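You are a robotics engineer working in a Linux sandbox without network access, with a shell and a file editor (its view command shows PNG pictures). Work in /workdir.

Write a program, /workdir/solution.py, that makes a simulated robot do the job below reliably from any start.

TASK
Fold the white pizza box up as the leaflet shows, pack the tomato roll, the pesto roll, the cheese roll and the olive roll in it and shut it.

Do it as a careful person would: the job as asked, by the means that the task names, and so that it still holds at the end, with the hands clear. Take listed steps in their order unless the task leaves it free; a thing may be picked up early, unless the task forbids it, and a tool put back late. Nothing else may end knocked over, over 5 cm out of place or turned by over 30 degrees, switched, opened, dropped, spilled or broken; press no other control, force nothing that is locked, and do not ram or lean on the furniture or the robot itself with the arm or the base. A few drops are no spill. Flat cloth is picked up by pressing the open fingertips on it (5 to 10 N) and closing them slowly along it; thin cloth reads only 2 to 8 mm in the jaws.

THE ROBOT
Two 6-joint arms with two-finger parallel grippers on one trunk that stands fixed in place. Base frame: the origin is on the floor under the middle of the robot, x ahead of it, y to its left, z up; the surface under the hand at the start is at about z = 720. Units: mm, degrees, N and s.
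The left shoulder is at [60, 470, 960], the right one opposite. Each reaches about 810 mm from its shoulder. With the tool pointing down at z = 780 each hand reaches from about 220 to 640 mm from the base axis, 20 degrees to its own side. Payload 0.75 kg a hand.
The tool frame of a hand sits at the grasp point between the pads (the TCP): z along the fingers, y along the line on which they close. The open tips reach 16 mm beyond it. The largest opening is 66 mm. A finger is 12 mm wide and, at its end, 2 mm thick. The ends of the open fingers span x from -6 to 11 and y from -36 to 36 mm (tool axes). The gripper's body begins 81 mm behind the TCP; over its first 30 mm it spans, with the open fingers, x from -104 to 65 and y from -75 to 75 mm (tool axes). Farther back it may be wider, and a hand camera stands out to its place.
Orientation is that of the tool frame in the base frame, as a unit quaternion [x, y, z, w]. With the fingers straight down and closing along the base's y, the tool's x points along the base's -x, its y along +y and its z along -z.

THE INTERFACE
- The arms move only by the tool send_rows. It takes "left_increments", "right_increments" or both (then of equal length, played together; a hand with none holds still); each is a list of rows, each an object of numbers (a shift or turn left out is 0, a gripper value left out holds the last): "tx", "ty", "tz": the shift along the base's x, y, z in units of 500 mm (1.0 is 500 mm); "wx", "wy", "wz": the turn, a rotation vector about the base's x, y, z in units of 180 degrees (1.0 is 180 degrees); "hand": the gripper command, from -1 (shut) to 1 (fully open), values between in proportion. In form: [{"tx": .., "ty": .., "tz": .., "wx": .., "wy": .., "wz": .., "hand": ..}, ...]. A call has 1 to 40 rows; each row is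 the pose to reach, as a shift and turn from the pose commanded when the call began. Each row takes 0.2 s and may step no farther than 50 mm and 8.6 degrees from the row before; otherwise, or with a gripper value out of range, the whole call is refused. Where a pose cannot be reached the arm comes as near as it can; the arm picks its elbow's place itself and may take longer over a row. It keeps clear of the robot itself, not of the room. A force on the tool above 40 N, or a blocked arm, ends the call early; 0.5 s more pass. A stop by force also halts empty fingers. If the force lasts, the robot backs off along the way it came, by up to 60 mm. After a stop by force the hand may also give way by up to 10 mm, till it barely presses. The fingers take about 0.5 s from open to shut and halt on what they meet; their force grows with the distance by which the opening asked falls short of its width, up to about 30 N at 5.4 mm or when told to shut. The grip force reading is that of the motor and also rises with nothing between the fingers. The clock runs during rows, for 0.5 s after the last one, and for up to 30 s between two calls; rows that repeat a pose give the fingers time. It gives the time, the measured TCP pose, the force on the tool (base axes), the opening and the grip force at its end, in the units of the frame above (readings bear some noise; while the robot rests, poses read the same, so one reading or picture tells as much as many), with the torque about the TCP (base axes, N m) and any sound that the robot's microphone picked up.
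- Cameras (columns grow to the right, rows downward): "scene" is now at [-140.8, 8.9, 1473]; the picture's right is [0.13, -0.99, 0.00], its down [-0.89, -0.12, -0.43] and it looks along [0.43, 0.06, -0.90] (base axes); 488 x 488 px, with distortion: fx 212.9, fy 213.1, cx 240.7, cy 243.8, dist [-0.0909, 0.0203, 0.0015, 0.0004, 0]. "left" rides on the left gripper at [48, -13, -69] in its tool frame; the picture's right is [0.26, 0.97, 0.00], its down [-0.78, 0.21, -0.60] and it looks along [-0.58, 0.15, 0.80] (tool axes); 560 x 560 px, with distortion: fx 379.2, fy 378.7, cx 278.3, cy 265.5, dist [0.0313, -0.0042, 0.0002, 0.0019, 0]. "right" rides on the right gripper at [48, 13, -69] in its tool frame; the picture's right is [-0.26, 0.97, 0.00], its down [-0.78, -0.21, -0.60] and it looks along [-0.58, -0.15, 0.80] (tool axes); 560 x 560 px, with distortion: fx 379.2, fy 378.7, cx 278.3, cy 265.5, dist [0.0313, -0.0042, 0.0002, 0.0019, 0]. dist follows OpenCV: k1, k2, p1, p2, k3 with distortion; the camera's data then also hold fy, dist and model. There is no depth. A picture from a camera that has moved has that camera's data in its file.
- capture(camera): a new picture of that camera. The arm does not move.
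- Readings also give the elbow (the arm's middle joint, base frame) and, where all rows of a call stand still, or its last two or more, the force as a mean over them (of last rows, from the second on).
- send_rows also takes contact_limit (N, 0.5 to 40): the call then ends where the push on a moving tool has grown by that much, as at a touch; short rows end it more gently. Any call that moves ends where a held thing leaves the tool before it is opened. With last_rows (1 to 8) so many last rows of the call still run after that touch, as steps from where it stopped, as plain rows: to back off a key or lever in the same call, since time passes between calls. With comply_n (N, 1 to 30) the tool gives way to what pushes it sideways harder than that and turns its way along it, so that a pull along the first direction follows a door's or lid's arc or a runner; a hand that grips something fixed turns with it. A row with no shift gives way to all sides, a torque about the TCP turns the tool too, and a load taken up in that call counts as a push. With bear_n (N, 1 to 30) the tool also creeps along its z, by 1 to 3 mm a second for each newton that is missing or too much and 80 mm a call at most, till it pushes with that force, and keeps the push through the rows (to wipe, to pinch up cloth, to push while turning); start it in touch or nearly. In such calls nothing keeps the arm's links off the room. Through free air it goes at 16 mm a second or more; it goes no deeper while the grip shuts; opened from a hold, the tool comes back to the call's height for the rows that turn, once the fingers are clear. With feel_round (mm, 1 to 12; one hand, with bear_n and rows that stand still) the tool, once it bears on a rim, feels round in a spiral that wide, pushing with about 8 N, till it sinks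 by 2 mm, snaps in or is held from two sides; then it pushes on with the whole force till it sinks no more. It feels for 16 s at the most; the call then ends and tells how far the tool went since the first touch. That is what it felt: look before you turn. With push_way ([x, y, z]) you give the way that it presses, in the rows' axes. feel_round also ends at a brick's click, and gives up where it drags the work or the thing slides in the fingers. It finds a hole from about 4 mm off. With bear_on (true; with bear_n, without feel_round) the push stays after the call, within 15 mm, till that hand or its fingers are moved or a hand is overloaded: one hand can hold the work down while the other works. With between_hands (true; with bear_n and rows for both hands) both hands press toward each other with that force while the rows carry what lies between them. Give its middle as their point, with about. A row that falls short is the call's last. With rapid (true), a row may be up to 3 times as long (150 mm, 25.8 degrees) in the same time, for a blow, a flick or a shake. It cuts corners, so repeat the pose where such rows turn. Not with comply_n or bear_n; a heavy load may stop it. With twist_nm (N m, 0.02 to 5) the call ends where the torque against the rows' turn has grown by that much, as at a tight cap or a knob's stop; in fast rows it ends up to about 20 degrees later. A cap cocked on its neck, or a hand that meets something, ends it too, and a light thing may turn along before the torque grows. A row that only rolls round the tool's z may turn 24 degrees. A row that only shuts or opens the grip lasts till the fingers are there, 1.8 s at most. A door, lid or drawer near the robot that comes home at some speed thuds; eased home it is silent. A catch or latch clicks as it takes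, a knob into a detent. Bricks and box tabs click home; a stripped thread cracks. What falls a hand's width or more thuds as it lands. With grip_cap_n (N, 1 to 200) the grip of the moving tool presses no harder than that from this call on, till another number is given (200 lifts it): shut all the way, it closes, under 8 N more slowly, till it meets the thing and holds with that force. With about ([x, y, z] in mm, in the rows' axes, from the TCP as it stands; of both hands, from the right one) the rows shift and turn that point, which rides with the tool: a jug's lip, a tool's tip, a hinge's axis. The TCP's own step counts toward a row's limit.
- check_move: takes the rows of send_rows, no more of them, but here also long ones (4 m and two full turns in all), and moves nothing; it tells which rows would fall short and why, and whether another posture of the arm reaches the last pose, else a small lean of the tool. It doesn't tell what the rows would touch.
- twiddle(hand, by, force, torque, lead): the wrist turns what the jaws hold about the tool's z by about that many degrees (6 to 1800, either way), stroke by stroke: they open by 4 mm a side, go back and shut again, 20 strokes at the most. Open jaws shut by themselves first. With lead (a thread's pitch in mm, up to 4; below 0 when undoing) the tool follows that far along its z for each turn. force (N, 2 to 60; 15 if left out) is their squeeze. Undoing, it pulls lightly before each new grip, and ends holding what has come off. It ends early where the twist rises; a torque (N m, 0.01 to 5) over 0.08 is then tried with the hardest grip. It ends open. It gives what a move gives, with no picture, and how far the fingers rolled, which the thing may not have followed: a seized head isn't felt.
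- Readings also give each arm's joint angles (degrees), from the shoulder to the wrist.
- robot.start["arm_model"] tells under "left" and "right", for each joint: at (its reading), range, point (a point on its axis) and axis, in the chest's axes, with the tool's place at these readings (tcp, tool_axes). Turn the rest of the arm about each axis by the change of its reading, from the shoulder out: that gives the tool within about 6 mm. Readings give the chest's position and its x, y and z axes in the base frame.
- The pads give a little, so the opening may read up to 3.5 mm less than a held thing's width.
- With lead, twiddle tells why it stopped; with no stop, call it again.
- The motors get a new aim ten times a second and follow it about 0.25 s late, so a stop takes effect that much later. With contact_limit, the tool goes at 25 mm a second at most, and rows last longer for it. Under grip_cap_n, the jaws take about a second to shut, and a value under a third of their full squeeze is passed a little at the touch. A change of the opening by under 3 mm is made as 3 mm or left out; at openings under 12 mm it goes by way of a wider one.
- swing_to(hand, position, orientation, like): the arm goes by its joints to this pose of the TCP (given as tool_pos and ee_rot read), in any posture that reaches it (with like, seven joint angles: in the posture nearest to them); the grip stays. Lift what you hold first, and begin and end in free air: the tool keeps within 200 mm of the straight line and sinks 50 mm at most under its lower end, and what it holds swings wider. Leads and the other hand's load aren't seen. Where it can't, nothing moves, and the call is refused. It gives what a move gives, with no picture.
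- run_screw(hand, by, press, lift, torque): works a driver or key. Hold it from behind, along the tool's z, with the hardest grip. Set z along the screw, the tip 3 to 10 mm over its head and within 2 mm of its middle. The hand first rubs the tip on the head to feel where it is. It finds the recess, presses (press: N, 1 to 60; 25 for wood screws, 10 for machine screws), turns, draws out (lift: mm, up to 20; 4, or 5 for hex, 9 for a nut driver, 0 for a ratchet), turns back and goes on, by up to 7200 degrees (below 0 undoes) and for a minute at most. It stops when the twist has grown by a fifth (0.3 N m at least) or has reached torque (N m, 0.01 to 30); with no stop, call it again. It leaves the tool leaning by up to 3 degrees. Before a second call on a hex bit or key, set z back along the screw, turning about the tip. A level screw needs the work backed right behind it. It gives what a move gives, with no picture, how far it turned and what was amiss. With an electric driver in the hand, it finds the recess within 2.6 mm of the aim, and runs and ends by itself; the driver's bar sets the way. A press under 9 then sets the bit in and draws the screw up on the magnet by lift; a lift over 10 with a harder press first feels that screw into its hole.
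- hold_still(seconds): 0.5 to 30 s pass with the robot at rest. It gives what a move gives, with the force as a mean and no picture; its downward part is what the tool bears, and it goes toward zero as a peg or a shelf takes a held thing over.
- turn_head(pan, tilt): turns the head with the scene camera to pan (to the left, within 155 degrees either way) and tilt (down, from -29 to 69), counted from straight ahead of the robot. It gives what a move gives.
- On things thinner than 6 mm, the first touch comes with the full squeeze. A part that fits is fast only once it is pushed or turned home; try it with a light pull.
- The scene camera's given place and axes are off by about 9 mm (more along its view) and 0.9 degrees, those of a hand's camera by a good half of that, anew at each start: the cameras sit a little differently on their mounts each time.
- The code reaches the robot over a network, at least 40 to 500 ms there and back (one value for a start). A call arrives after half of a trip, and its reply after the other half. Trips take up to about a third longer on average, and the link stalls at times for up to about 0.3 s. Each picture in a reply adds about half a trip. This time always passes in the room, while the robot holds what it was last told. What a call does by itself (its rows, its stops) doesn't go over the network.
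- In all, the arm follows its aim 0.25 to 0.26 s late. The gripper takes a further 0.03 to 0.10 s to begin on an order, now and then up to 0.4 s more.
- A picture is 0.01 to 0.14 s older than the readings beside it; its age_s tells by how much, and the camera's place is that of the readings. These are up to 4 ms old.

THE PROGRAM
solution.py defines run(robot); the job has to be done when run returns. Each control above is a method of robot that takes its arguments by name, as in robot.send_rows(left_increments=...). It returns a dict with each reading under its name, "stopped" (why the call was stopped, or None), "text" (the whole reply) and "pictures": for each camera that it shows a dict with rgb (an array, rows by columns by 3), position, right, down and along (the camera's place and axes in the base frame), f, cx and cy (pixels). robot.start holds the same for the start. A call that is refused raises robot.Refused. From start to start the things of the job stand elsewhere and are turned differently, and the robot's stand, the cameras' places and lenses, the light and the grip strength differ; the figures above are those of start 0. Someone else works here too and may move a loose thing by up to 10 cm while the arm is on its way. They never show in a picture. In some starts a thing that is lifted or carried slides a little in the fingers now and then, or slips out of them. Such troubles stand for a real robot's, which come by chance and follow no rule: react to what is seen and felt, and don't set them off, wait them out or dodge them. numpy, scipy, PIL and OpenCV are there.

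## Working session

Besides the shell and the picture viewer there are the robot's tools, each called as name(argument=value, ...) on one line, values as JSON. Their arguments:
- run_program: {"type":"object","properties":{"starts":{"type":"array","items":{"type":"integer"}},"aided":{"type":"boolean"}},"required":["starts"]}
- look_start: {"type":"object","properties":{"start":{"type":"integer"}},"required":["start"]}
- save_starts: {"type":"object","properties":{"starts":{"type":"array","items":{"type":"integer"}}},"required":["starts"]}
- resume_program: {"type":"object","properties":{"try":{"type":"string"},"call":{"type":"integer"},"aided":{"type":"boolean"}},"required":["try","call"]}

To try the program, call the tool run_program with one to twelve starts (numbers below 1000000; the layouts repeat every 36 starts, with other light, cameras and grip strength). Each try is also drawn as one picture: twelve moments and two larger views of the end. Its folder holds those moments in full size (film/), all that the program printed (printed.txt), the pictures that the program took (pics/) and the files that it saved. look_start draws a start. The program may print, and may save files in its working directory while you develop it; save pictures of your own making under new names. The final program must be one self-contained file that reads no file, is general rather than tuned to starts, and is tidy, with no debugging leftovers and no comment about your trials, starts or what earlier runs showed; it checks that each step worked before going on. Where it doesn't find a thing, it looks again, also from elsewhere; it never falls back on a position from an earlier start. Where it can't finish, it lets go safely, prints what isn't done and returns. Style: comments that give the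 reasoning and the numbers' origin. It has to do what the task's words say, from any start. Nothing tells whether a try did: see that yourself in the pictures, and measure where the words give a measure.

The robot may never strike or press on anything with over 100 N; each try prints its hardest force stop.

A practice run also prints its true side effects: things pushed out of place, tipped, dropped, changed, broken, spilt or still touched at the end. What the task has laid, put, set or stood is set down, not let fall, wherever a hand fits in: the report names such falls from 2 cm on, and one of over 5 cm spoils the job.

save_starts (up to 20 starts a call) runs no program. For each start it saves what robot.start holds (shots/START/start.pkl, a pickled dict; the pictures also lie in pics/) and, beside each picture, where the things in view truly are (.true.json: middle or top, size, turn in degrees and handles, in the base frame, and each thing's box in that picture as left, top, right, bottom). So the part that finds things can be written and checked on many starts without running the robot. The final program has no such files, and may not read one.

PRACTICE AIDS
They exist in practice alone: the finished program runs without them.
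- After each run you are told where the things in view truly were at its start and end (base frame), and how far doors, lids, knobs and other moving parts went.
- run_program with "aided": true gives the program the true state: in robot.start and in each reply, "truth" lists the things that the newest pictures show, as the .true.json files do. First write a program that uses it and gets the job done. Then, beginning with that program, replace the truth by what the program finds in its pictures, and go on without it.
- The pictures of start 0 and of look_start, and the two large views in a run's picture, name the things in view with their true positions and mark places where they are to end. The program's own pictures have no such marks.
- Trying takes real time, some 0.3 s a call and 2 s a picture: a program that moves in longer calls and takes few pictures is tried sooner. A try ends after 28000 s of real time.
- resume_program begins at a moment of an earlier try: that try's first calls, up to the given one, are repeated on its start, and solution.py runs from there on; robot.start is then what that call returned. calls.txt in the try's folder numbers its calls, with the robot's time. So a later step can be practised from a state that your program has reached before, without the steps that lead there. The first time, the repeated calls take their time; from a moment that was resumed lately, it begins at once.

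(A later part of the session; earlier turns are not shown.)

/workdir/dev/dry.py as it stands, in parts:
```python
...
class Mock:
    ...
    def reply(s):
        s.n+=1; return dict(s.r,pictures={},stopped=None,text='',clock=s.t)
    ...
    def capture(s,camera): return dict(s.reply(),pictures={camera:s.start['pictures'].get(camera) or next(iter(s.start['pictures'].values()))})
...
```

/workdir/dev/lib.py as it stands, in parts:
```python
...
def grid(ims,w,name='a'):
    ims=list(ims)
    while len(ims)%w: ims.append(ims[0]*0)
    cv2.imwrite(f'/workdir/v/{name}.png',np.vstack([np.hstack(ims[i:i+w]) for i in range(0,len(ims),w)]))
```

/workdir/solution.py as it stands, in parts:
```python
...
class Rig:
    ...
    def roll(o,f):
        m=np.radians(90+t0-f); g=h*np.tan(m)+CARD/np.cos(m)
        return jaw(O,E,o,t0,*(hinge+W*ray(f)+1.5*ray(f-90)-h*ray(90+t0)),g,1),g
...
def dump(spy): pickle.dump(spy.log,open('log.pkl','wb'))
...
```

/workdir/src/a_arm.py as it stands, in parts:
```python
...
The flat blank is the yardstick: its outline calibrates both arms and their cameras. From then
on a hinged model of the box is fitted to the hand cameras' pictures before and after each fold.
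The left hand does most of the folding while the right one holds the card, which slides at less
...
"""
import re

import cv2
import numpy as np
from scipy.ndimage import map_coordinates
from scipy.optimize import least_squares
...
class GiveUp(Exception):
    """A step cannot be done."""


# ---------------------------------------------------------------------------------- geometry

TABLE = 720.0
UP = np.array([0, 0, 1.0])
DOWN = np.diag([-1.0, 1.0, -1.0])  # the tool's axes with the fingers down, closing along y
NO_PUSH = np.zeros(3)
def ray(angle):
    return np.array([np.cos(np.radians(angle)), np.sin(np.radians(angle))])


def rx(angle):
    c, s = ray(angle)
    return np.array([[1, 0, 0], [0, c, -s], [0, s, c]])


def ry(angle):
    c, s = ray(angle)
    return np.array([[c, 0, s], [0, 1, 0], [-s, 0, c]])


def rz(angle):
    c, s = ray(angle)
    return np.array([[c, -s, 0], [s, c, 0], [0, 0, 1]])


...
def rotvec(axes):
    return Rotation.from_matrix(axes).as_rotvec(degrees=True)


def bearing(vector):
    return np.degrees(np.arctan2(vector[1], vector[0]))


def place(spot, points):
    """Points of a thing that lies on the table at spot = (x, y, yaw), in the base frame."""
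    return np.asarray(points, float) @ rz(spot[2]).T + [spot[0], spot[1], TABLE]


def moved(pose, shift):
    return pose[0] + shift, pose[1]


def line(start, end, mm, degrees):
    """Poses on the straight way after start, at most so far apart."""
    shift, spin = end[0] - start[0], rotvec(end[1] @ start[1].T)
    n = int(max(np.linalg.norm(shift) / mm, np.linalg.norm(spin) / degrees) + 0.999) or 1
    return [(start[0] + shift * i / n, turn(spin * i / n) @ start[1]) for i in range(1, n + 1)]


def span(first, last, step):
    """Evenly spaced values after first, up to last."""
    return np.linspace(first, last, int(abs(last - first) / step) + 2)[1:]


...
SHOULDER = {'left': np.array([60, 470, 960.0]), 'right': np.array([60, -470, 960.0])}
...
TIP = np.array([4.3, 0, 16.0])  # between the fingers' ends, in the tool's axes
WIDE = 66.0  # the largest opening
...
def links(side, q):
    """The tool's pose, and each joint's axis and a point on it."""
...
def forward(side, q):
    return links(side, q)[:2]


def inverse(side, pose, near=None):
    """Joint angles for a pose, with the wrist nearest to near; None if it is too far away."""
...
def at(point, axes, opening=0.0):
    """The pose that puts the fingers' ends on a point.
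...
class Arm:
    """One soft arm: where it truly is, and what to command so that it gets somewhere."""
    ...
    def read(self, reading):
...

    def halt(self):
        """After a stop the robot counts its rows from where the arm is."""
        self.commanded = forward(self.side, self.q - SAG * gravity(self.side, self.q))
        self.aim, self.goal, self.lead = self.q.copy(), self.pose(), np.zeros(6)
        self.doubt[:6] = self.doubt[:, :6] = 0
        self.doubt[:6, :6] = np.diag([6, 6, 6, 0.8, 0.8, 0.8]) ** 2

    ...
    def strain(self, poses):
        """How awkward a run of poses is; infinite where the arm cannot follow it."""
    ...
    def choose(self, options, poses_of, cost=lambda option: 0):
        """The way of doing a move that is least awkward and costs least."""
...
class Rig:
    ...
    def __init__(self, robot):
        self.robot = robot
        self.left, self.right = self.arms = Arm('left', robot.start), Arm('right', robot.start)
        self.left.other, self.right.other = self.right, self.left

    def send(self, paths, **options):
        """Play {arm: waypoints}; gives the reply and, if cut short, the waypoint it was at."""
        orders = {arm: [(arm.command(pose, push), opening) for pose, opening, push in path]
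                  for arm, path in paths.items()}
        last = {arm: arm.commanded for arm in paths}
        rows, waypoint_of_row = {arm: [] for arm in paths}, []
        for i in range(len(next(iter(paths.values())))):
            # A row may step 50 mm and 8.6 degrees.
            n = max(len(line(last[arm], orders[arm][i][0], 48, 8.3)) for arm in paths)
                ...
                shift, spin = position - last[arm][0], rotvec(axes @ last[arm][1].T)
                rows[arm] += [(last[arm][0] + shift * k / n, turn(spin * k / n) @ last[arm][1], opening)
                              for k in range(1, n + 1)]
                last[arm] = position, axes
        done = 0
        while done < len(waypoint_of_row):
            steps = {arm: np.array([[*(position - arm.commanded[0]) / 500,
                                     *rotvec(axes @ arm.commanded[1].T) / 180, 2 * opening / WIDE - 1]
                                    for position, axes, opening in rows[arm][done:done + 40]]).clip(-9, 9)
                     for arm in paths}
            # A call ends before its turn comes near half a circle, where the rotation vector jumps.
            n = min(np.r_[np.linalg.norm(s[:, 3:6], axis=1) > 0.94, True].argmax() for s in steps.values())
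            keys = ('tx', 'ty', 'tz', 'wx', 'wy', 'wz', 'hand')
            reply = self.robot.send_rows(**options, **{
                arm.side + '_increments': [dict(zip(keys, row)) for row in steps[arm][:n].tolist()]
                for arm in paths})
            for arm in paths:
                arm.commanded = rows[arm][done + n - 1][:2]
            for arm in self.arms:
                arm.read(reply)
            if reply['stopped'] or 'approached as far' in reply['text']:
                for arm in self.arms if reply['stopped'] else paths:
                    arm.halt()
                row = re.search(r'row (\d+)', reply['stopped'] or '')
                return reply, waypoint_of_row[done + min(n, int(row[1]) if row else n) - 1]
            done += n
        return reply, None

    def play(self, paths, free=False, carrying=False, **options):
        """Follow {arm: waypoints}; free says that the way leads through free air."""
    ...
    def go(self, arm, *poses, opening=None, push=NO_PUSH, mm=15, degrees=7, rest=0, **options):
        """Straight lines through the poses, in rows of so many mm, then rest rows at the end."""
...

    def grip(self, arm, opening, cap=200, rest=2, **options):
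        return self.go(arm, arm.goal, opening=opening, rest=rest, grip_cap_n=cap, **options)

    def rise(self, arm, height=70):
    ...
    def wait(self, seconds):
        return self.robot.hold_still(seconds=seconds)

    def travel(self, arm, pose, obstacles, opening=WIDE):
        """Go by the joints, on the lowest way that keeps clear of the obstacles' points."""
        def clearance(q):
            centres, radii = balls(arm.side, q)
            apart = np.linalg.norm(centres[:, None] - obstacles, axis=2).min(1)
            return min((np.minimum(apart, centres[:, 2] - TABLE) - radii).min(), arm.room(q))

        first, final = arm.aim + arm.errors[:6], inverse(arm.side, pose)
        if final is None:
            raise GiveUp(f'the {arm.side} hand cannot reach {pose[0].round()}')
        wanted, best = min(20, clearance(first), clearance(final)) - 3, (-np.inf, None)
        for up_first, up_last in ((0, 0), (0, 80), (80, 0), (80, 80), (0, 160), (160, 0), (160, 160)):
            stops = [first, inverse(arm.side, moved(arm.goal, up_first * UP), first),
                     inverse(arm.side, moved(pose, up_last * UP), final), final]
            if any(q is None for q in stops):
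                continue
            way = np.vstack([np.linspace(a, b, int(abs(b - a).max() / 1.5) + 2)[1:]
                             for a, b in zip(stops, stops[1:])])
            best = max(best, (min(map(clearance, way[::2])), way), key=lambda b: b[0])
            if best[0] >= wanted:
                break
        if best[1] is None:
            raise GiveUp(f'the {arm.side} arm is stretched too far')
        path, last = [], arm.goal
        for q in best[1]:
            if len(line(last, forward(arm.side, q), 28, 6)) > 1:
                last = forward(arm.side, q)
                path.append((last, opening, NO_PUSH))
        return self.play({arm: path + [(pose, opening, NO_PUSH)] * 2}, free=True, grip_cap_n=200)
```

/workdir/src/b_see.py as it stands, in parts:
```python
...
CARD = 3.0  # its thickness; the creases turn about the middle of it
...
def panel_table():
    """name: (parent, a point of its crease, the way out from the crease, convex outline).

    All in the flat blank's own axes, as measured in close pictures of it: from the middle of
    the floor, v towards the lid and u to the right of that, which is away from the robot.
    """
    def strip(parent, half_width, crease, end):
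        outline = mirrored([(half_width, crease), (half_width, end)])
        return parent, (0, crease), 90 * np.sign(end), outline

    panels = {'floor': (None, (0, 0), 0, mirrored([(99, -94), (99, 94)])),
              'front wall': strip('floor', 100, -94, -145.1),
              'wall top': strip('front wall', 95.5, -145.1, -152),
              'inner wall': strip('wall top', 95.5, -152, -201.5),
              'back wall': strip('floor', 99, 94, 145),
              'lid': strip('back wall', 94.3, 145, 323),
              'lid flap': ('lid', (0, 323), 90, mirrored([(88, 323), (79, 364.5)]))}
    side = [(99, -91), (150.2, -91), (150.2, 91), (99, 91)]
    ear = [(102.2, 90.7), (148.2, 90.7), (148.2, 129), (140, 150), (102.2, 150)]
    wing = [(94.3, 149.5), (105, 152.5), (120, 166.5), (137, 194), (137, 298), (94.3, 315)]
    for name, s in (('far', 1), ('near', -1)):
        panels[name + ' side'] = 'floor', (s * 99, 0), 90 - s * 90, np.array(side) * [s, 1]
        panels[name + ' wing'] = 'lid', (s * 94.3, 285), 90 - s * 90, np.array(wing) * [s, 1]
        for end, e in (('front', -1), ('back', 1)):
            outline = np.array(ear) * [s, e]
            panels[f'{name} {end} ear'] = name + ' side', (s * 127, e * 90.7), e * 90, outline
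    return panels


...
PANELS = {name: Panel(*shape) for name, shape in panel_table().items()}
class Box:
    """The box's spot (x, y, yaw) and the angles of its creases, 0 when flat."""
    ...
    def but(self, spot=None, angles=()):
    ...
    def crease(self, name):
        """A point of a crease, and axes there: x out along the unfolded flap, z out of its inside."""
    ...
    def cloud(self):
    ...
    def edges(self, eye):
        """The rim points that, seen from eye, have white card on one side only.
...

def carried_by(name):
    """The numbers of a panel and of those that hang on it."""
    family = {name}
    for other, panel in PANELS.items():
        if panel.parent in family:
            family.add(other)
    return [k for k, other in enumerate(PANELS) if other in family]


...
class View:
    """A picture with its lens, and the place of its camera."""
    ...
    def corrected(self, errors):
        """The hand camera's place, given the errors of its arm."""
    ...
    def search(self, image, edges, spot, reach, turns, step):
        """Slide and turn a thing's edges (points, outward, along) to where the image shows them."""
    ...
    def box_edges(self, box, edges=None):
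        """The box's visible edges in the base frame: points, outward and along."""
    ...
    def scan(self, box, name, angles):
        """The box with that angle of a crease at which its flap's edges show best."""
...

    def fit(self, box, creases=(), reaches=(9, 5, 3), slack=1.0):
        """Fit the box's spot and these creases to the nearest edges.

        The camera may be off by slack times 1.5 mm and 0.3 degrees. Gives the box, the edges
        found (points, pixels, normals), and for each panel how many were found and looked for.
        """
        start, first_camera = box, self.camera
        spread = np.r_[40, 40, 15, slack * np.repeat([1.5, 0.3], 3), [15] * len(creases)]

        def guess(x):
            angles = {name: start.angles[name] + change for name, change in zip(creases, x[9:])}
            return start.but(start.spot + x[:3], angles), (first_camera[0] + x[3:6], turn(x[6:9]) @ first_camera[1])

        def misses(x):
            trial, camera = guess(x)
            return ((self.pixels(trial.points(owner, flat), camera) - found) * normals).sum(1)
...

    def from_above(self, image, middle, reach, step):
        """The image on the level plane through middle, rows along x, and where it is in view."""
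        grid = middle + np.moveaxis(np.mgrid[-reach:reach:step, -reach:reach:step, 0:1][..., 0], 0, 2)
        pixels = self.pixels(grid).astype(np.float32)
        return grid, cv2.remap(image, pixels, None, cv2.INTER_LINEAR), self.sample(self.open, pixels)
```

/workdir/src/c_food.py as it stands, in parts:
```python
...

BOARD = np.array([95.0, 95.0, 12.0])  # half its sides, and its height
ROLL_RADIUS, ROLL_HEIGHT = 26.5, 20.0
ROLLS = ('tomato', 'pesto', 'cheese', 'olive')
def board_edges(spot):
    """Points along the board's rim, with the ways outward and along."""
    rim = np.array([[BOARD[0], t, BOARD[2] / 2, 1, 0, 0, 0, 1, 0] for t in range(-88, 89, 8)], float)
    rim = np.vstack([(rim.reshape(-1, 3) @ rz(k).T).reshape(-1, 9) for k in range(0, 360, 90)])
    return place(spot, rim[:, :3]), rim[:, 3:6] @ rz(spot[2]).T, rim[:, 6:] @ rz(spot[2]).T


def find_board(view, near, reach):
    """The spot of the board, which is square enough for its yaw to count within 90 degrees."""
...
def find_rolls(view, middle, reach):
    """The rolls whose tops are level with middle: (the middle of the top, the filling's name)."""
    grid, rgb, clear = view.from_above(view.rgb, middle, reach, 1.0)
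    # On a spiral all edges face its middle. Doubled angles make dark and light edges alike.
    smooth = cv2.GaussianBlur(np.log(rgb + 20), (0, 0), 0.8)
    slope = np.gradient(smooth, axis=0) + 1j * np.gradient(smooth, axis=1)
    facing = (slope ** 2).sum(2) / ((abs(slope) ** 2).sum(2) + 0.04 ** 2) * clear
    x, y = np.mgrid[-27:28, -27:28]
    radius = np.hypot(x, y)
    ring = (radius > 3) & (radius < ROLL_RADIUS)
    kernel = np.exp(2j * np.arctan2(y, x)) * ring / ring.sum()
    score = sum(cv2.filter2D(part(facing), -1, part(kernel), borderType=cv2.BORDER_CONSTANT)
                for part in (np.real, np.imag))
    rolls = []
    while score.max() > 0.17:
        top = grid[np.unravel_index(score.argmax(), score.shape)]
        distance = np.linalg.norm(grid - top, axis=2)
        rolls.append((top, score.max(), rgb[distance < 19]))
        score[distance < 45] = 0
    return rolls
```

```bash
cd /workdir && cp solution.py dev/old_solution.py && python3 - <<'E'
import re
p='src/a_arm.py'; s=open(p).read()
s=s.replace('''import re

import cv2''','''import re
from contextlib import suppress
from itertools import islice, product

import cv2''')
s=s.replace('''    """A step cannot be done."""
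''','''    """A step cannot be done."""


class Astray(Exception):
    """A thing is not where it was last seen, so the move has to be planned anew."""
''')
s=s.replace('''    def halt(self):''','''    def tip(self, sense=0):
        """The end of the finger on the tool's +y (1) or -y (-1) side, or the point between."""
        position, axes = self.pose()
        return position + axes @ (TIP + [0, sense * self.gap / 2, 0])

    def above(self, pose, height):
        """A higher pose, from which shoulder and elbow both turn downward to reach this one.

        Friction then holds both back the same way, and the fingers land where they should.
        """
        q = inverse(self.side, pose)
        if q is None:
            return pose
        _, _, axes, points = links(self.side, q)
        way = np.cross(axes[1], 2 * points[3] - points[1] - points[2])
        return moved(pose, way * height / way[2])

    def halt(self):''')
s=s.replace('''        self.robot = robot
        self.left''','''        self.robot, self.clicks = robot, 0
        self.left''')
s=s.replace('''            for arm in self.arms:
                arm.read(reply)
            if reply''','''            self.take_in(reply)
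            if reply''')
s=s.replace('''    def send(self, paths''','''    def take_in(self, reply):
        for arm in self.arms:
            arm.read(reply)
        self.clicks += sum(heard.count('click') for heard in re.findall('heard:.*', reply['text']))

    def send(self, paths''')
s=s.replace('''        return self.robot.hold_still(seconds=seconds)''','''        self.take_in(self.robot.hold_still(seconds=seconds))''')
s=s.replace('''    def grip(self, arm''','''    def trace(self, arm, waypoints, mm=6, degrees=5):
        """Straight lines through the waypoints, with the opening changing evenly on the way."""
        path, start, gap = [], arm.goal, arm.opening
        for end, opening, push in waypoints:
            poses = line(start, end, mm, degrees)
            gaps = np.linspace(gap, opening, len(poses) + 1)[1:]
            path += [(pose, g, push) for pose, g in zip(poses, gaps)]
            start, gap = end, opening
        return self.play({arm: path})

    def grip(self, arm''')
s=s.replace(".clip(-9, 9)","")
s=s.replace("def travel(self, arm, pose, obstacles, opening=WIDE):","def travel(self, arm, pose, obstacles, opening):")
open(p,'w').write(s)

p='src/b_see.py'; s=open(p).read()
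s=s.replace('''    def fit(self, box, creases=(), reaches=(9, 5, 3), slack=1.0):
        """Fit the box's spot and these creases to the nearest edges.

        The camera may be off by slack times 1.5 mm and 0.3 degrees. Gives''','''    def fit(self, box, creases=(), reaches=(9, 5, 3), doubt=40, slack=1):
        """Fit the box's spot, which may be off by doubt mm, and these creases to the nearest edges.

        The camera may be off by slack times 1.5 mm and 0.3 degrees. Gives''')
s=s.replace("np.r_[40, 40, 15, slack","np.r_[doubt, doubt, doubt / 3, slack")
s=s.replace('''    def from_above(''','''    def locate(self, box, creases, reach):
        """The box as the picture shows it, within reach mm of its spot; None if that is unclear."""
        turns = np.linspace(-1, 1, 9 + reach // 10) * reach / 4
        spot = self.search(self.white, self.box_edges(box), box.spot, reach, turns, 4 + reach / 30)[1]
        box = self.fit(box.but(spot))[0]
        for name in creases:
            box = self.scan(box, name, range(-8, 121, 4))
        box, _, (found, sought) = self.fit(box, creases)
        for panels in map(carried_by, creases):
            if found[panels].sum() < max(5, 0.35 * sought[panels].sum()):
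                return None
        return box if found.sum() > max(40, 0.5 * sought.sum()) else None

    def from_above(''')
s=s.replace('''def carried_by(''','''def outer_face(end, lengths, angles):
    """(v, z) on the card's outside, so far along each panel before (-1) or behind (1) the floor."""
    total = np.cumsum(angles)
    v, z = [94, CARD / 2] + ray(total) @ lengths + CARD / 2 * ray(total[-1] - 90)
    return np.array([end * v, z])


def carried_by(''')
open(p,'w').write(s)

p='src/c_food.py'; s=open(p).read()
s=s[:s.index("    rolls = []\n")]+'''    rolls = []
    while score.max() > 0.31:  # a spiral scores 0.4 to 0.7, straight edges up to 0.25
        top = grid[np.unravel_index(score.argmax(), score.shape)]
        distance = np.linalg.norm(grid - top, axis=2)
        rolls.append((filling(rgb[distance < 19] + 1), top))
        score[distance < 45] = 0
    return sorted(rolls, key=lambda roll: ROLLS.index(roll[0]))


def filling(colours):
    """Which roll has these colours on its top: green, black, red or only yellow with the dough."""
    red, green, _ = colours.T
    if np.percentile(green / red, 85) > 1.08:
        return 'pesto'
    if np.percentile(red, 15) < 0.55 * np.percentile(red, 90):
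        return 'olive'
    return 'tomato' if np.percentile(green / red, 15) < 0.55 else 'cheese'
'''
s=s.replace("(the middle of the top, the filling's name)","(filling, the middle of the top)")
s=s.replace("BOARD = np.array([95.0, 95.0, 12.0])  # half its sides, and its height","BOARD_HALF, BOARD_HEIGHT = 97.0, 12.0  # it measures 190 by 200")
s=s.replace("BOARD[0]","BOARD_HALF").replace("BOARD[2]","BOARD_HEIGHT")
open(p,'w').write(s)
E
cat > src/d_bench.py <<'E'


# -------------------------------------------------------------------- looking, holding, moving

class Bench(Rig):
    """The arms, and what they know of the things on the table."""

    def __init__(self, robot):
        super().__init__(robot)
        self.box, self.board = Box((430, 200, 0)), np.array([430, -150, 0.0])  # first guesses
        self.board_home = None  # where the board stood, once it has been moved
        self.wall_grip = None  # (spin, side lean) while the right hand pinches the front wall

    def obstacles(self):
        rolls = np.mgrid[-90:91:30, -90:91:30, 32:33].reshape(3, -1).T
        return np.vstack([self.box.cloud(), place(self.board, rolls)])

    def move_to(self, arm, pose, opening=WIDE):
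        self.travel(arm, pose, self.obstacles(), opening)

    def park(self, arm):
        self.move_to(arm, (SHOULDER[arm.side] + [280, 0, 60], DOWN))

    def shoot(self, arm):
        return View(self.robot.capture(camera=arm.side)['pictures'][arm.side], arm)

    def viewpoints(self, arm, target):
        """Poses from which the hand's camera faces target: the easiest, then ever other ones."""
        obstacles, poses, costs, used = self.obstacles(), [], [], []
        for heading, pitch, distance in product(range(-90, 91, 30), range(-25, 36, 15),
                                                (270, 330, 400, 480, 570, 680)):
            axes = rz(arm.heading(target) + heading) @ ry(pitch) @ DOWN
            position = target - axes @ (arm.eye[0] + arm.eye[1] * distance)
            # The leaflet stands at the table's far side, so the hand keeps to the near half.
            if position[0] < 480 and np.linalg.norm(obstacles - position, axis=1).min() > 90:
                poses.append((position, axes))
                costs.append(arm.strain(poses[-1:]) + abs(heading) / 6 + abs(pitch - 5) / 3
                             + abs(distance - 330) / 8)
        unlike = np.full(len(poses), 60.0)
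        while poses and min(costs) < np.inf:
            best = int(np.argmin(costs - unlike))
            yield poses[best]
            costs[best] = np.inf
            turns = [np.linalg.norm(rotvec(axes @ poses[best][1].T)) for _, axes in poses]
            unlike = np.minimum(unlike, turns)

    def views(self, arm, target, count):
        for pose in islice(self.viewpoints(arm, target), count):
            self.move_to(arm, pose)
            yield self.shoot(arm)

    def survey(self):
        """Find the box and the board roughly, with the head's camera."""
        for arm in self.arms:
            self.withdraw(arm)
        for pan in (None, 0, 30, -30):
            if pan is not None:
                self.robot.turn_head(pan=pan, tilt=60)
            view = View(self.robot.capture(camera='scene')['pictures']['scene'])
            box = self.box.but((430, 200, 0))
            score, spot = view.search(view.white, view.box_edges(box), box.spot, 260, range(-60, 61, 4), 11)
            board = find_board(view, (430, -150), 260)
            if score > 0.35 and board is not None:
                self.box, self.board = view.fit(box.but(spot), reaches=(3, 2))[0], board
                return
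        raise GiveUp('the box or the board is not to be seen')

    def calibrate(self, arm):
        """Find an arm's errors from seven pictures of the card that lies flat."""
        # The joints read up to a few degrees wrong, the wrist's most; the mount is nearly true.
        usual = np.repeat([1, 3, 3, 0.5], 3)

        def misses(x):
            return np.concatenate([x[:12] / usual, (x[12:] - self.box.spot) / doubt] + [
                0.5 * ((view.pixels(place(x[12:], points), view.corrected(x[:12])) - pixels) * normals).sum(1)
                for view, points, pixels, normals in seen])

        for _ in range(3):
            # The left arm sets the frame, and the right one is brought to agree with it.
            doubt = np.array([40, 40, 10] if arm is self.left else [2, 2, 0.4])
            seen, x = [], np.r_[arm.errors, self.box.spot]
            for view in self.views(arm, place(self.box.spot, [0, -20, 0]), 7):
                view.camera, box = view.corrected(x[:12]), self.box.but(x[12:])
                spot = view.search(view.white, view.box_edges(box), box.spot, 130, range(-16, 17, 2), 8)[1]
                box, (points, pixels, normals), counts = view.fit(box.but(spot), (), (20, 10, 5, 3), 3, 15)
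                flat = points[:, 2] < TABLE + CARD + 1
                if flat.sum() > 40 and counts[0].sum() > 0.5 * counts[1].sum():
                    points = (points - place(box.spot, [0, 0, 0])) @ rz(box.spot[2])
                    seen.append((view, points[flat], pixels[flat], normals[flat]))
                    x = least_squares(misses, x, max_nfev=8).x
            if len(seen) >= 4 and np.percentile(abs(misses(x)), 90) < 2 and abs(misses(x)[:15]).max() < 5:
                arm.errors, self.box = x[:12], self.box.but(x[12:])
                arm.goal = forward(arm.side, arm.aim + arm.errors[:6])
                return
            # The pictures disagree: the box has been moved between them.
            self.survey() if arm is self.left else self.look(self.left)
        raise GiveUp(f'the {arm.side} camera does not show the box clearly')

    def look(self, arm, *creases):
        """Measure the box's spot, and the angles of these creases, with a hand's camera."""
        for _ in range(2):
            target = self.box.crease(creases[-1] if creases else 'floor')[0]
            for view in self.views(arm, target, 3):
                box = view.locate(self.box, creases, 20) or view.locate(self.box, creases, 130)
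                if box:
                    self.box = box
                    return
            self.survey()
        raise GiveUp(f'the {(creases + ("box",))[0]} is not to be seen')

    def look_at_board(self):
        for _ in range(2):
            for view in self.views(self.right, place(self.board, [0, 0, BOARD_HEIGHT]), 3):
                board = find_board(view, self.board, 140)
                if board is not None:
                    self.board = board
                    return view
            self.survey()
        raise GiveUp('the board is not to be seen')

    def hover(self, arm, pose_of, opening):
        """Come to pose_of(), and see from there that the box is still where it was."""
        self.move_to(arm, pose_of(), opening)
        box, _, (found, sought) = self.shoot(arm).fit(self.box, (), (14, 7, 4), 4)
        if found.sum() > max(15, 0.4 * sought.sum()):
            self.box = box
        elif sought.sum() > 20:
            before = self.box.spot
            self.look(arm)
            if np.hypot(*(self.box.spot - before)[:2]) > 10:
                raise Astray
            self.move_to(arm, pose_of(), opening)

    def land(self, arm, pose_of, opening, force):
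        """Set the fingers down on the box at pose_of() and press with that force."""
        self.hover(arm, lambda: moved(arm.above(pose_of(), 24), 45 * UP), opening)
        self.touch_down(arm, pose_of(), force)

    def touch_down(self, arm, pose, force):
        self.go(arm, arm.above(pose, 24), free=True)
        self.go(arm, arm.above(pose, 7), mm=8, free=True)
        self.go(arm, pose, mm=4)
        self.go(arm, pose, push=-force * UP, rest=1)

    def hold(self, arm, u, v, opening=WIDE):
        """Pin the flat card down at (u, v), with the hand leaning out of the other one's way."""
        def pose(lean):
            point = place(self.box.spot, [u, v, CARD + 6 * ray(lean)[1]])  # a finger is 12 mm wide
            return at(point, rz(arm.heading(point)) @ ry(-lean) @ DOWN)

        if arm.push.any():
            if np.linalg.norm(arm.tip() - place(self.box.spot, [u, v, CARD])) < 15:
                return
            self.rise(arm)
        lean = arm.choose(range(0, 43, 3), lambda k: [pose(k), arm.above(pose(k), 24)],
                          lambda k: abs(k - 35) / 2)
        self.land(arm, lambda: pose(lean), opening, 10)

    def withdraw(self, arm):
        """Let go of the box and get out of the way."""
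        if arm is self.right and self.wall_grip:
            self.grip(arm, 30, rest=1)
            self.wall_grip = None
        if arm.tip()[2] < TABLE + 65:
            self.rise(arm)
        self.park(arm)

    def across(self, point, spin, lean=0, side_lean=0, gap=0, spot=None):
        """The hand over the box's middle line, with its body leaning toward the front by lean.

        With a spin of 0 or 180 it closes along v, and a gap puts the rear fingertip (below 0,
        the front one) on the point (v, z); with 90 or -90 it closes along u.
        """
        spot = self.box.spot if spot is None else spot
        axes = rz(spot[2]) @ rx(lean) @ ry(-side_lean) @ rz(spin) @ DOWN
        return at(place(spot, [0, *point]), axes, gap * ray(spin)[0])

    def slide(self, spot):
        """Bring the box to a spot, by the best handle that it offers so far."""
        spot, angles = np.array(spot, float), self.box.angles
        for attempt in range(5):
            off = self.box.spot - spot
            if np.hypot(*off[:2]) < 10 + 3 * attempt and abs(off[2]) < 3 + attempt:
                return
            with suppress(Astray):
                if angles['lid'] > 45:
                    self.drag_box(spot, [0, 45, 54], 6 + 2 * attempt)
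                elif angles['front wall'] > 80:
                    self.carry_by_front(spot)
                elif max(angles['far side'], angles['near side']) > 70:
                    self.carry_by_side(spot)
                else:
                    self.drag_box(spot, [0, 40, CARD], 7 + 3 * attempt)
                self.box = self.box.but(spot)
            self.look(self.left)
        raise GiveUp('the box does not slide')

    def drag_box(self, spot, point, force):
        """Fingers grip the card better than the table does, so pressing on it is enough."""
        def pose(where, spin):
            return at(place(where, point), rz(where[2] + spin) @ DOWN)

        arm = self.left
        self.withdraw(self.right)
        spin = arm.choose(range(0, 360, 30), lambda k: [arm.above(pose(self.box.spot, k), 24),
                                                        pose(self.box.spot, k), pose(spot, k)])
        self.land(arm, lambda: pose(self.box.spot, spin), WIDE, force)
        self.go(arm, pose(spot, spin), mm=10, degrees=2.5, push=-force * UP)
        self.rise(arm)

    def carry_by_side(self, spot):
        def pose(where, way):
            out, spin, v, lean = way
            axes = rz(where[2]) @ ry(4 * out) @ rx(lean) @ rz(spin) @ DOWN
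            return at(place(where, [101 * out, v, 28]), axes)

        arm = self.left
        self.withdraw(self.right)
        sides = [out for out, name in ((-1, 'near side'), (1, 'far side')) if self.box.angles[name] > 70]
        way = arm.choose(product(sides, (90, -90), (-60, 0, 60), range(-30, 31, 15)),
                         lambda w: [pose(where, w) for where in np.linspace(self.box.spot, spot, 3)],
                         lambda w: abs(w[3]) + abs(w[2]) / 20)
        self.pinch(arm, lambda: pose(self.box.spot, way), 70 * UP)
        self.go(arm, pose(spot, way), degrees=4, rest=1)
        self.grip(arm, 30, rest=1)
        self.rise(arm)

    def pinch(self, arm, pose_of, away):
        """Shut the fingers on upright card at pose_of(), coming from away."""
        self.hover(arm, lambda: moved(pose_of(), away), 44)
        self.go(arm, pose_of(), free=True)
        self.grip(arm, 0)

    def take_front(self):
        """Pinch the double front wall, in a way that reaches all the spots for the lid's folds."""
        def pose(way, spot=None):
            return self.across((-90.5, 34), way[0], 0, way[1], spot=spot)

        if not self.wall_grip:
            way = self.right.choose(product((0, 180), range(0, 31, 10)),
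                                    lambda w: [pose(w, spot) for spot in (None, *WING_SPOTS.values())],
                                    lambda w: w[1] / 5)
            self.pinch(self.right, lambda: pose(way), 70 * UP)
            self.wall_grip = way

    def carry_by_front(self, spot):
        self.take_front()
        spin, side_lean = self.wall_grip
        self.go(self.right, self.across((-90.5, 33.5), spin, 0, side_lean, spot=spot), mm=12, degrees=4, rest=1)

    def slide_board(self, goal):
        """Drag the board to goal (x, y), with the fingers pressed on it between the rolls."""
        arm = self.right
        for attempt in range(5):
            view = self.look_at_board()
            if np.hypot(*(self.board[:2] - goal)) < 12 + 3 * attempt:
                return
            middle = place(self.board, [0, 0, BOARD_HEIGHT])
            tops = [top for _, top in find_rolls(view, middle + ROLL_HEIGHT * UP, 140)]

            def crowding(point):
                return sum(max(0, 58 - np.hypot(*(top - point)[:2])) for top in tops)

            point = min(place(self.board, np.mgrid[-50:51:5, -50:51:5, 12:13].reshape(3, -1).T),
                        key=lambda p: 10 * crowding(p) + np.linalg.norm(p - middle))
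            shift = np.array([*(goal - self.board[:2]), 0])

            def pose(spin):
                return at(point, rz(self.board[2] + spin) @ DOWN)

            spin = arm.choose(range(0, 360, 90), lambda k: [pose(k), moved(pose(k), shift)])
            self.move_to(arm, moved(pose(spin), 90 * UP), 40)
            tops = [top for _, top in find_rolls(self.shoot(arm), point + ROLL_HEIGHT * UP, 110)]
            if crowding(point) > 12:  # the board or a roll has been moved meanwhile
                continue
            if self.board_home is None:
                self.board_home = self.board[:2]
            force = 12 + 4 * attempt
            self.go(arm, moved(pose(spin), 35 * UP), free=True)
            self.touch_down(arm, pose(spin), force)
            self.go(arm, moved(pose(spin), shift), mm=8, push=-force * UP)
            self.rise(arm)
            self.board = self.board + shift
        raise GiveUp('the board does not slide')
E
cat > src/e_job.py <<'E'


# ----------------------------------------------------------------------------------- the job

# Where the box lies for each fold: there both hands reach it, and stay clear of each other,
# of the robot's platform and of the leaflet.
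SIDE_SPOTS = {'far side': (395, 260, 0), 'near side': (445, 230, 0)}
EAR_SPOT, FRONT_SPOT, LID_SPOT, PACK_SPOT = (412, 258, 0), (420, 78, 0), (420, 40, 0), (420, 12, 0)
WING_SPOTS = {'far wing': (385, 20, 0), 'near wing': (460, 20, 0)}
BOARD_LIMIT = -160  # at those spots the blank and the right hand need the table down to this y
SLOTS = ((40, 38), (-40, 38), (40, -32), (-40, -32))  # (u, v) of the rolls in the box


class Job(Bench):
    """The folds. A crease springs back to three fifths of its deepest bend, 88 degrees at most."""

    def fold(self, name, enough, spot, stroke, *creases):
        """Repeat a stroke until the crease is seen to rest at enough degrees."""
        for _ in range(4):
            if self.box.angles[name] >= enough:
                return
            with suppress(Astray):
                self.slide(spot)
                stroke(name)
            self.look(self.left, name, *creases)
        if self.box.angles[name] < 0.9 * enough:
            raise GiveUp(f'the {name} does not stay folded')

    def expect(self, name, angle):
        self.box = self.box.but(angles={name: angle})

    def astride(self, name, way, tilt, out, height, gap, tip):
        """The hand across a crease on the table, tilted inward, with its inner (-1) or outer (1)
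        fingertip so far out from the crease and so high over the table."""
        (origin, axes), (sense, along) = self.box.crease(name), way
        return at(origin + axes @ [out, along, height - CARD / 2],
                  axes @ ry(-tilt) @ rz(-90 * sense) @ DOWN, tip * sense * gap)

    def nip(self, name):
        """Start a flat flap: one finger stands behind its crease, the other takes it by its cut
        edge, and the hand rocks up on the first."""
        arm, angle = self.left, self.box.angles[name]
        behind, top, down = 7, 42 if 'side' in name else 36, -12 * UP
        held = behind + ray(angle) @ [PANELS[name].width, CARD / 2]
        gap = min(WIDE, held + 7.5)

        def standing(way, tilt, out, gap):
            return self.astride(name, way, tilt, out, CARD, gap, -1)

        def tip(which):
            origin, axes = self.box.crease(name)
            return (arm.tip(which * way[0]) - origin) @ axes

        way = arm.choose(product((1, -1), (0, -15, -30)),
                         lambda w: [arm.above(standing(w, 0, -behind, gap), 24)]
                         + [standing(w, tilt, -behind, held) for tilt in np.linspace(0, top, 8)],
                         lambda w: abs(w[1]) / 15)
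        self.land(arm, lambda: standing(way, 0, -behind, gap), gap, 12)
        # Rocking onto the outer finger shows at what tilt that one just clears the table.
        out, _, inner_height = tip(-1)
        self.go(arm, self.astride(name, way, -6, out + gap - 0.3, 0, gap, 1), push=down, degrees=3, rest=1)
        level = np.clip(np.degrees((tip(1)[2] - inner_height) / gap), -4.5, -1) + 0.6
        self.go(arm, standing(way, level, out, gap), push=down, degrees=3)
        # 10 N hold the edge and do not buckle the card.
        press = down - 2.5 * self.box.crease(name)[1][:, 0]
        self.go(arm, standing(way, level, out, held), opening=held - 8, grip_cap_n=10, push=press, rest=3)
        out, held = tip(-1)[0], arm.gap
        for first, last in ((level, 20), (20, top)):
            self.play({arm: [(standing(way, tilt, out, held), held - 9, press) for tilt in span(first, last, 3.5)]})
        self.wait(2)
        gaps = np.linspace(arm.gap, min(WIDE, arm.gap + 12), 5)[1:]
        self.play({arm: [(standing(way, top, out, g), g, share * press)
                         for g, share in zip(gaps, (0.5, 0.2, 0, 0))]}, grip_cap_n=200)
        self.go(arm, moved(arm.goal, 8 * UP), moved(arm.goal, 70 * UP), mm=12, free=True)

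    def sweep(self, name):
        """Get one finger under a started side and push it right over, to 152 degrees."""
        arm, start, width, goal = self.left, self.box.angles[name], PANELS[name].width, 152

        def pose(way, angle, shift=(0, 0)):
            if angle <= 90:  # the finger's inner face bears on the flap's edge
                point = ray(angle) @ [width, CARD / 2], np.clip(width * ray(angle)[1] - 14, 4, width - 11.5)
            else:  # and then its end on the flap's face
                point = (width - 13) * ray(angle) + CARD / 2 * ray(angle - 90) + [0, CARD / 2]
            return self.astride(name, way, np.interp(angle, [90, 160], [-6, -8]), *np.add(point, shift), gap(angle), 1)

        def gap(angle):
            return np.interp(angle, [30, 90], [56, 40])

        def waypoint(angle, share=1):
            out, up = (np.interp(angle, [start, start + 25, 100, 140], [0, 2, 3, 6]) * ray(angle + 90)
                       - np.interp(angle, [40, 60], [2, 0]) * ray(angle))
            return pose(way, angle), gap(angle), share * self.box.crease(name)[1] @ [out, 0, up]

        self.hold(self.right, 0, -135)
        way = arm.choose(product((1, -1), (-20, 10)), lambda w: [pose(w, a) for a in np.linspace(start, goal, 8)])
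        self.hover(arm, lambda: pose(way, start, (8, 75)), gap(start))
        self.go(arm, pose(way, start, (8, 0)), free=True)
        self.go(arm, pose(way, start), push=waypoint(start)[2], mm=4)
        self.play({arm: [waypoint(angle) for angle in span(start, goal, 5)]})
        self.wait(14)  # the crease creeps while it is held
        self.play({arm: [waypoint(angle, (angle - 112) / 40) for angle in span(goal, 112, 11)]})
        self.go(arm, pose(way, 90, (12, 3)), pose(way, 90, (12, 67)), mm=12, free=True)
        self.expect(name, 86)

    def bend(self, name, grip, goal, aims, away=None):
        """Pinch a raised flap grip mm from its crease and turn it to goal degrees and back.

        The hand comes from away, or else from the flap's end; aim is its angle to that end.
        """
        arm, start, rest = self.left, self.box.angles[name], min(88, 0.6 * goal)

        def pose(way, angle):
            (sense, aim), (origin, axes) = way, self.box.crease(name)
            axes = axes @ ry(-angle)
            if away is not None:
                aim *= np.sign(away @ axes[:, 1])
            return at(origin + grip * axes[:, 0], axes @ rz(aim) @ [[0, 0, -1], [-sense, 0, 0], [0, sense, 0]])

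        def back(way, angle):
            return -50 * pose(way, angle)[1][:, 2] if away is None else away

        way = arm.choose(product((1, -1), aims),
                         lambda w: [moved(pose(w, start), back(w, start))]
                         + [pose(w, angle) for angle in np.linspace(start, goal, 12)]
                         + [moved(pose(w, rest), back(w, rest))], lambda w: abs(w[1] - aims[0]) / 2)
        self.pinch(arm, lambda: pose(way, start), back(way, start))
        self.go(arm, *(pose(way, angle) for angle in span(start, goal, 6)), mm=30, rest=1)
        self.wait(6)
        self.go(arm, *(pose(way, angle) for angle in span(goal, rest, 6)), mm=30)
        self.grip(arm, 22, rest=1)
        self.go(arm, moved(arm.goal, back(way, rest)), free=True)
        self.expect(name, rest)

    def get_ready(self):
        self.survey()
        for arm in self.arms:
            self.calibrate(arm)
            self.park(arm)

    def board_reach(self):
        """How far the board reaches from its middle along y."""
        return 100 * abs(ray(self.board[2])).sum()

    def make_room(self):
        self.look_at_board()
        if self.board[1] + self.board_reach() > BOARD_LIMIT + 10:
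            self.slide_board(np.array([np.clip(self.board[0], 380, 405), BOARD_LIMIT - self.board_reach()]))
        self.park(self.right)

    def raise_sides(self):
        self.look(self.left)
        for name, spot in SIDE_SPOTS.items():
            self.fold(name, 12, spot, self.nip)
            self.fold(name, 83, spot, self.sweep)
            self.withdraw(self.right)

    def turn_in_ears(self):
        def stroke(name):
            # The right hand holds the far corner of the inner wall for the near ears, and so on.
            self.hold(self.right, 70 if 'near' in name else -55, -175, 30)
            self.bend(name, 42, 158, (90, 80, 100, 70, 110), 65 * UP)

        for side, end in product(('near', 'far'), ('front', 'back')):
            self.fold(f'{side} {end} ear', 82, EAR_SPOT, stroke)
        self.withdraw(self.right)

    def start_inner_wall(self):
        self.fold('inner wall', 11, EAR_SPOT, self.nip)
        self.slide(FRONT_SPOT)
        self.park(self.left)
        self.calibrate(self.right)  # now that the box is near it

    def roll_front(self):
        """Lift the front wall from below, roll it over the ears and pinch it together."""
        arm, bent = self.right, self.box.angles['inner wall']

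        def face(wall, top, inner, distance):
            return outer_face(-1, (51.1, 6.9, distance), (wall, top, inner))

        def press(wall, top, inner, distance, gap, force, below=0):
            return face(wall, top, inner, distance) - [0, below], 40, gap, force * ray(90 - wall - top - inner)

        def straddle(top, inner, distance, height, push):
            """The rear finger on the inner wall, the front one against the front wall."""
            point = face(90, top, inner, distance)
            return point, bearing(point - [-95.5, height]), np.hypot(*(point - [-95.5, height])), push

        edge = face(0, 0, bent, 49.5)
        under = min(edge[1] - 3, 9)
        # Each step: the rear fingertip's (v, z), the lean, the opening and the push along (v, z).
        lift = [(edge - [12, under], 40, 0, (0, 0)), (edge - [-4, under], 40, 0, (0, 0))]
        lift += [press(wall, 6, bent + 10, 47, 0, 1, share * under)
                 for wall, share in ((8, 1), (16, 1), (25, 0.9), (35, 0.7), (45, 0.4))]
        # Pressing near the creases bends the wall top first, and the inner wall only after it.
        lift += [press(58, 6, bent + 10, 36, 0, 1), press(72, 6, bent + 8, 24, 5, 1.5),
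                 press(82, 5, bent + 4, 14, 10, 2), press(89, 5, bent + 3, 10, 15, 3),
                 press(90, 25, bent + 12, 10, 20, 6), press(90, 50, bent + 12, 10, 25, 6),
                 press(90, 70, bent + 10, 10, 30, 7), press(90, 88, bent, 10, 34, 10)]
        tuck = [straddle(90, 25, 16, 27, (1, -5)), straddle(94, 35, 24, 25, (1, -4)),
                straddle(95, 46, 32, 21, (0, -3)), straddle(95, 54, 40, 14, (0, -3)),
                ((-65, 6), 0, 30.5, (0, -2))]

        def waypoints(way, steps):
            spin, side_lean = way
            return [(self.across(point, spin, lean, side_lean * max(0, 1 - lean / 46), gap), gap,
                     rz(self.box.spot[2]) @ [0, *push]) for point, lean, gap, push in steps]

        self.hold(self.left, 0, 65)
        way = arm.choose(product((0, 180), (0, 10, 20)),
                         lambda w: [waypoint[0] for waypoint in waypoints(w, lift + tuck)], lambda w: w[1] / 3)
        self.hover(arm, lambda: moved(waypoints(way, lift)[0][0], 70 * UP), 0)
        self.go(arm, waypoints(way, lift)[0][0], free=True)
        self.trace(arm, waypoints(way, lift[1:]))
        self.wait(4)
        self.trace(arm, waypoints(way, tuck))
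        for gap, height in ((26, 6), (20, 6.5), (14, 7), (0, 8)):
            middle = -95.5 + max(gap, 10) / 2, height
            self.go(arm, self.across(middle, way[0], 0, way[1]), opening=gap, rest=2)
        self.box = self.box.but(angles={'front wall': 90, 'wall top': 87, 'inner wall': 93})
        return way

    def seat_front(self, way):
        """Work the inner wall's tabs into their slots, from a pinch low on the double wall."""
        arm = self.right
        for cap in (6, 2.5):
            self.grip(arm, 0, cap, rest=5)
        for cap in (200, 5):
            self.grip(arm, 0, cap, rest=3)
            for lean in (-3, -6, 0):
                self.go(arm, self.across((-90.5, 8), way[0], lean, way[1]), push=-4 * UP, rest=2)
        self.grip(arm, 18, rest=3)
        self.rise(arm)
        spin = arm.choose((90, -90), lambda k: [self.across((-87, 55), k)])
        self.land(arm, lambda: self.across((-87, 55), spin), 60, 4)
        for force in (10, 18):
            self.go(arm, self.across((-87, 53), spin), push=-force * UP, rest=2)
        self.rise(arm, 50)

    def lock_front(self):
        """The tabs click as they take."""
        self.clicks = 0
        way = self.roll_front()
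        for _ in range(4):
            self.seat_front(way)
            if self.clicks:
                break
            self.pinch(self.right, lambda: self.across((-90.5, 8), way[0], 0, way[1]), 70 * UP)
        self.rise(self.left)
        self.park(self.right)
        self.look(self.left, 'front wall')
        if self.box.angles['front wall'] < 82:
            raise GiveUp('the front wall does not lock')

    def lift_lid(self, name):
        """Get under the lid's started flap and raise the back wall, which then rests a third up."""
        arm, bent = self.left, self.box.angles['lid flap']
        start = self.box.angles[name]

        def face(wall, lid, flap, distance):
            return outer_face(1, (51, 178, distance), (wall, lid, flap))

        edge = face(start, 0, bent, 41.5)
        under = min(edge[1] - 3, 9)
        steps = [(edge + [12, -under], 40), (edge + [-5, -under], 40)]
        steps += [(face(wall, min(wall, 8), bent + 2, distance) - [0, share * under], np.interp(wall, [10, 50], [40, 55]))
                  for wall, share, distance in ((4, 1, 38), (10, 1, 38), (18, 1, 38), (28, 0.8, 38), (38, 0.5, 38),
                                                (48, 0.2, 34), (58, 0, 26), (68, 0, 14), (78, 0, 1), (86, 0, 1), (92, 0, 1))
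                  if wall > start]

        def poses(spin):
            return [self.across(point, spin, -lean) for point, lean in steps]

        self.take_front()
        spin = arm.choose((0, 180), poses)
        self.hover(arm, lambda: moved(poses(spin)[0], 70 * UP), 0)
        self.go(arm, poses(spin)[0], free=True)
        self.go(arm, poses(spin)[1], mm=5)
        self.go(arm, *poses(spin)[2:], mm=12)
        self.wait(6)
        self.go(arm, *(moved(arm.goal, rz(self.box.spot[2]) @ [0, v, z]) for v, z in ((60, 10), (130, 5), (170, 5))))
        self.expect(name, 34)

    def raise_back(self):
        self.fold('lid flap', 10, FRONT_SPOT, self.nip)
        self.fold('back wall', 24, LID_SPOT, self.lift_lid, 'lid', 'lid flap')

    def fold_lid_flaps(self):
        def wing(name):
            self.take_front()
            self.bend(name, 33, 164, (60, 65), 75 * self.box.crease('lid flap')[1][:, 0])

        def flap(name):
            self.take_front()
            self.look(self.left, 'back wall', name)
            self.bend(name, 16, 130, (0, 15, -15, 30, -30))

        for name, spot in WING_SPOTS.items():
            self.fold(name, 84, spot, wing)
        self.fold('lid flap', 70, PACK_SPOT, flap)
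        self.park(self.left)
        self.withdraw(self.right)

    def packed_rolls(self):
        """(u, v) of the rolls that lie in the box."""
        self.look(self.right)
        tops = find_rolls(self.shoot(self.right), place(self.box.spot, [0, 0, CARD + ROLL_HEIGHT]), 150)
        spots = [((top - place(self.box.spot, [0, 0, 0])) @ rz(self.box.spot[2]))[:2] for _, top in tops]
        return [spot for spot in spots if (abs(spot) < 85).all()]

    def loose_rolls(self, view, middle, reach):
        """(filling, the middle of its underside) of the rolls on the board and on the table."""
        rolls = []
        for height in (BOARD_HEIGHT, 0):
            for name, top in find_rolls(view, np.array([*middle[:2], TABLE + height + ROLL_HEIGHT]), reach):
                on_board, in_box = ((abs((top[:2] - spot[:2]) @ rz(spot[2])[:2, :2]) < BOARD_HALF).all()
                                    for spot in (self.board, self.box.spot))
                if on_board == bool(height) and not in_box:
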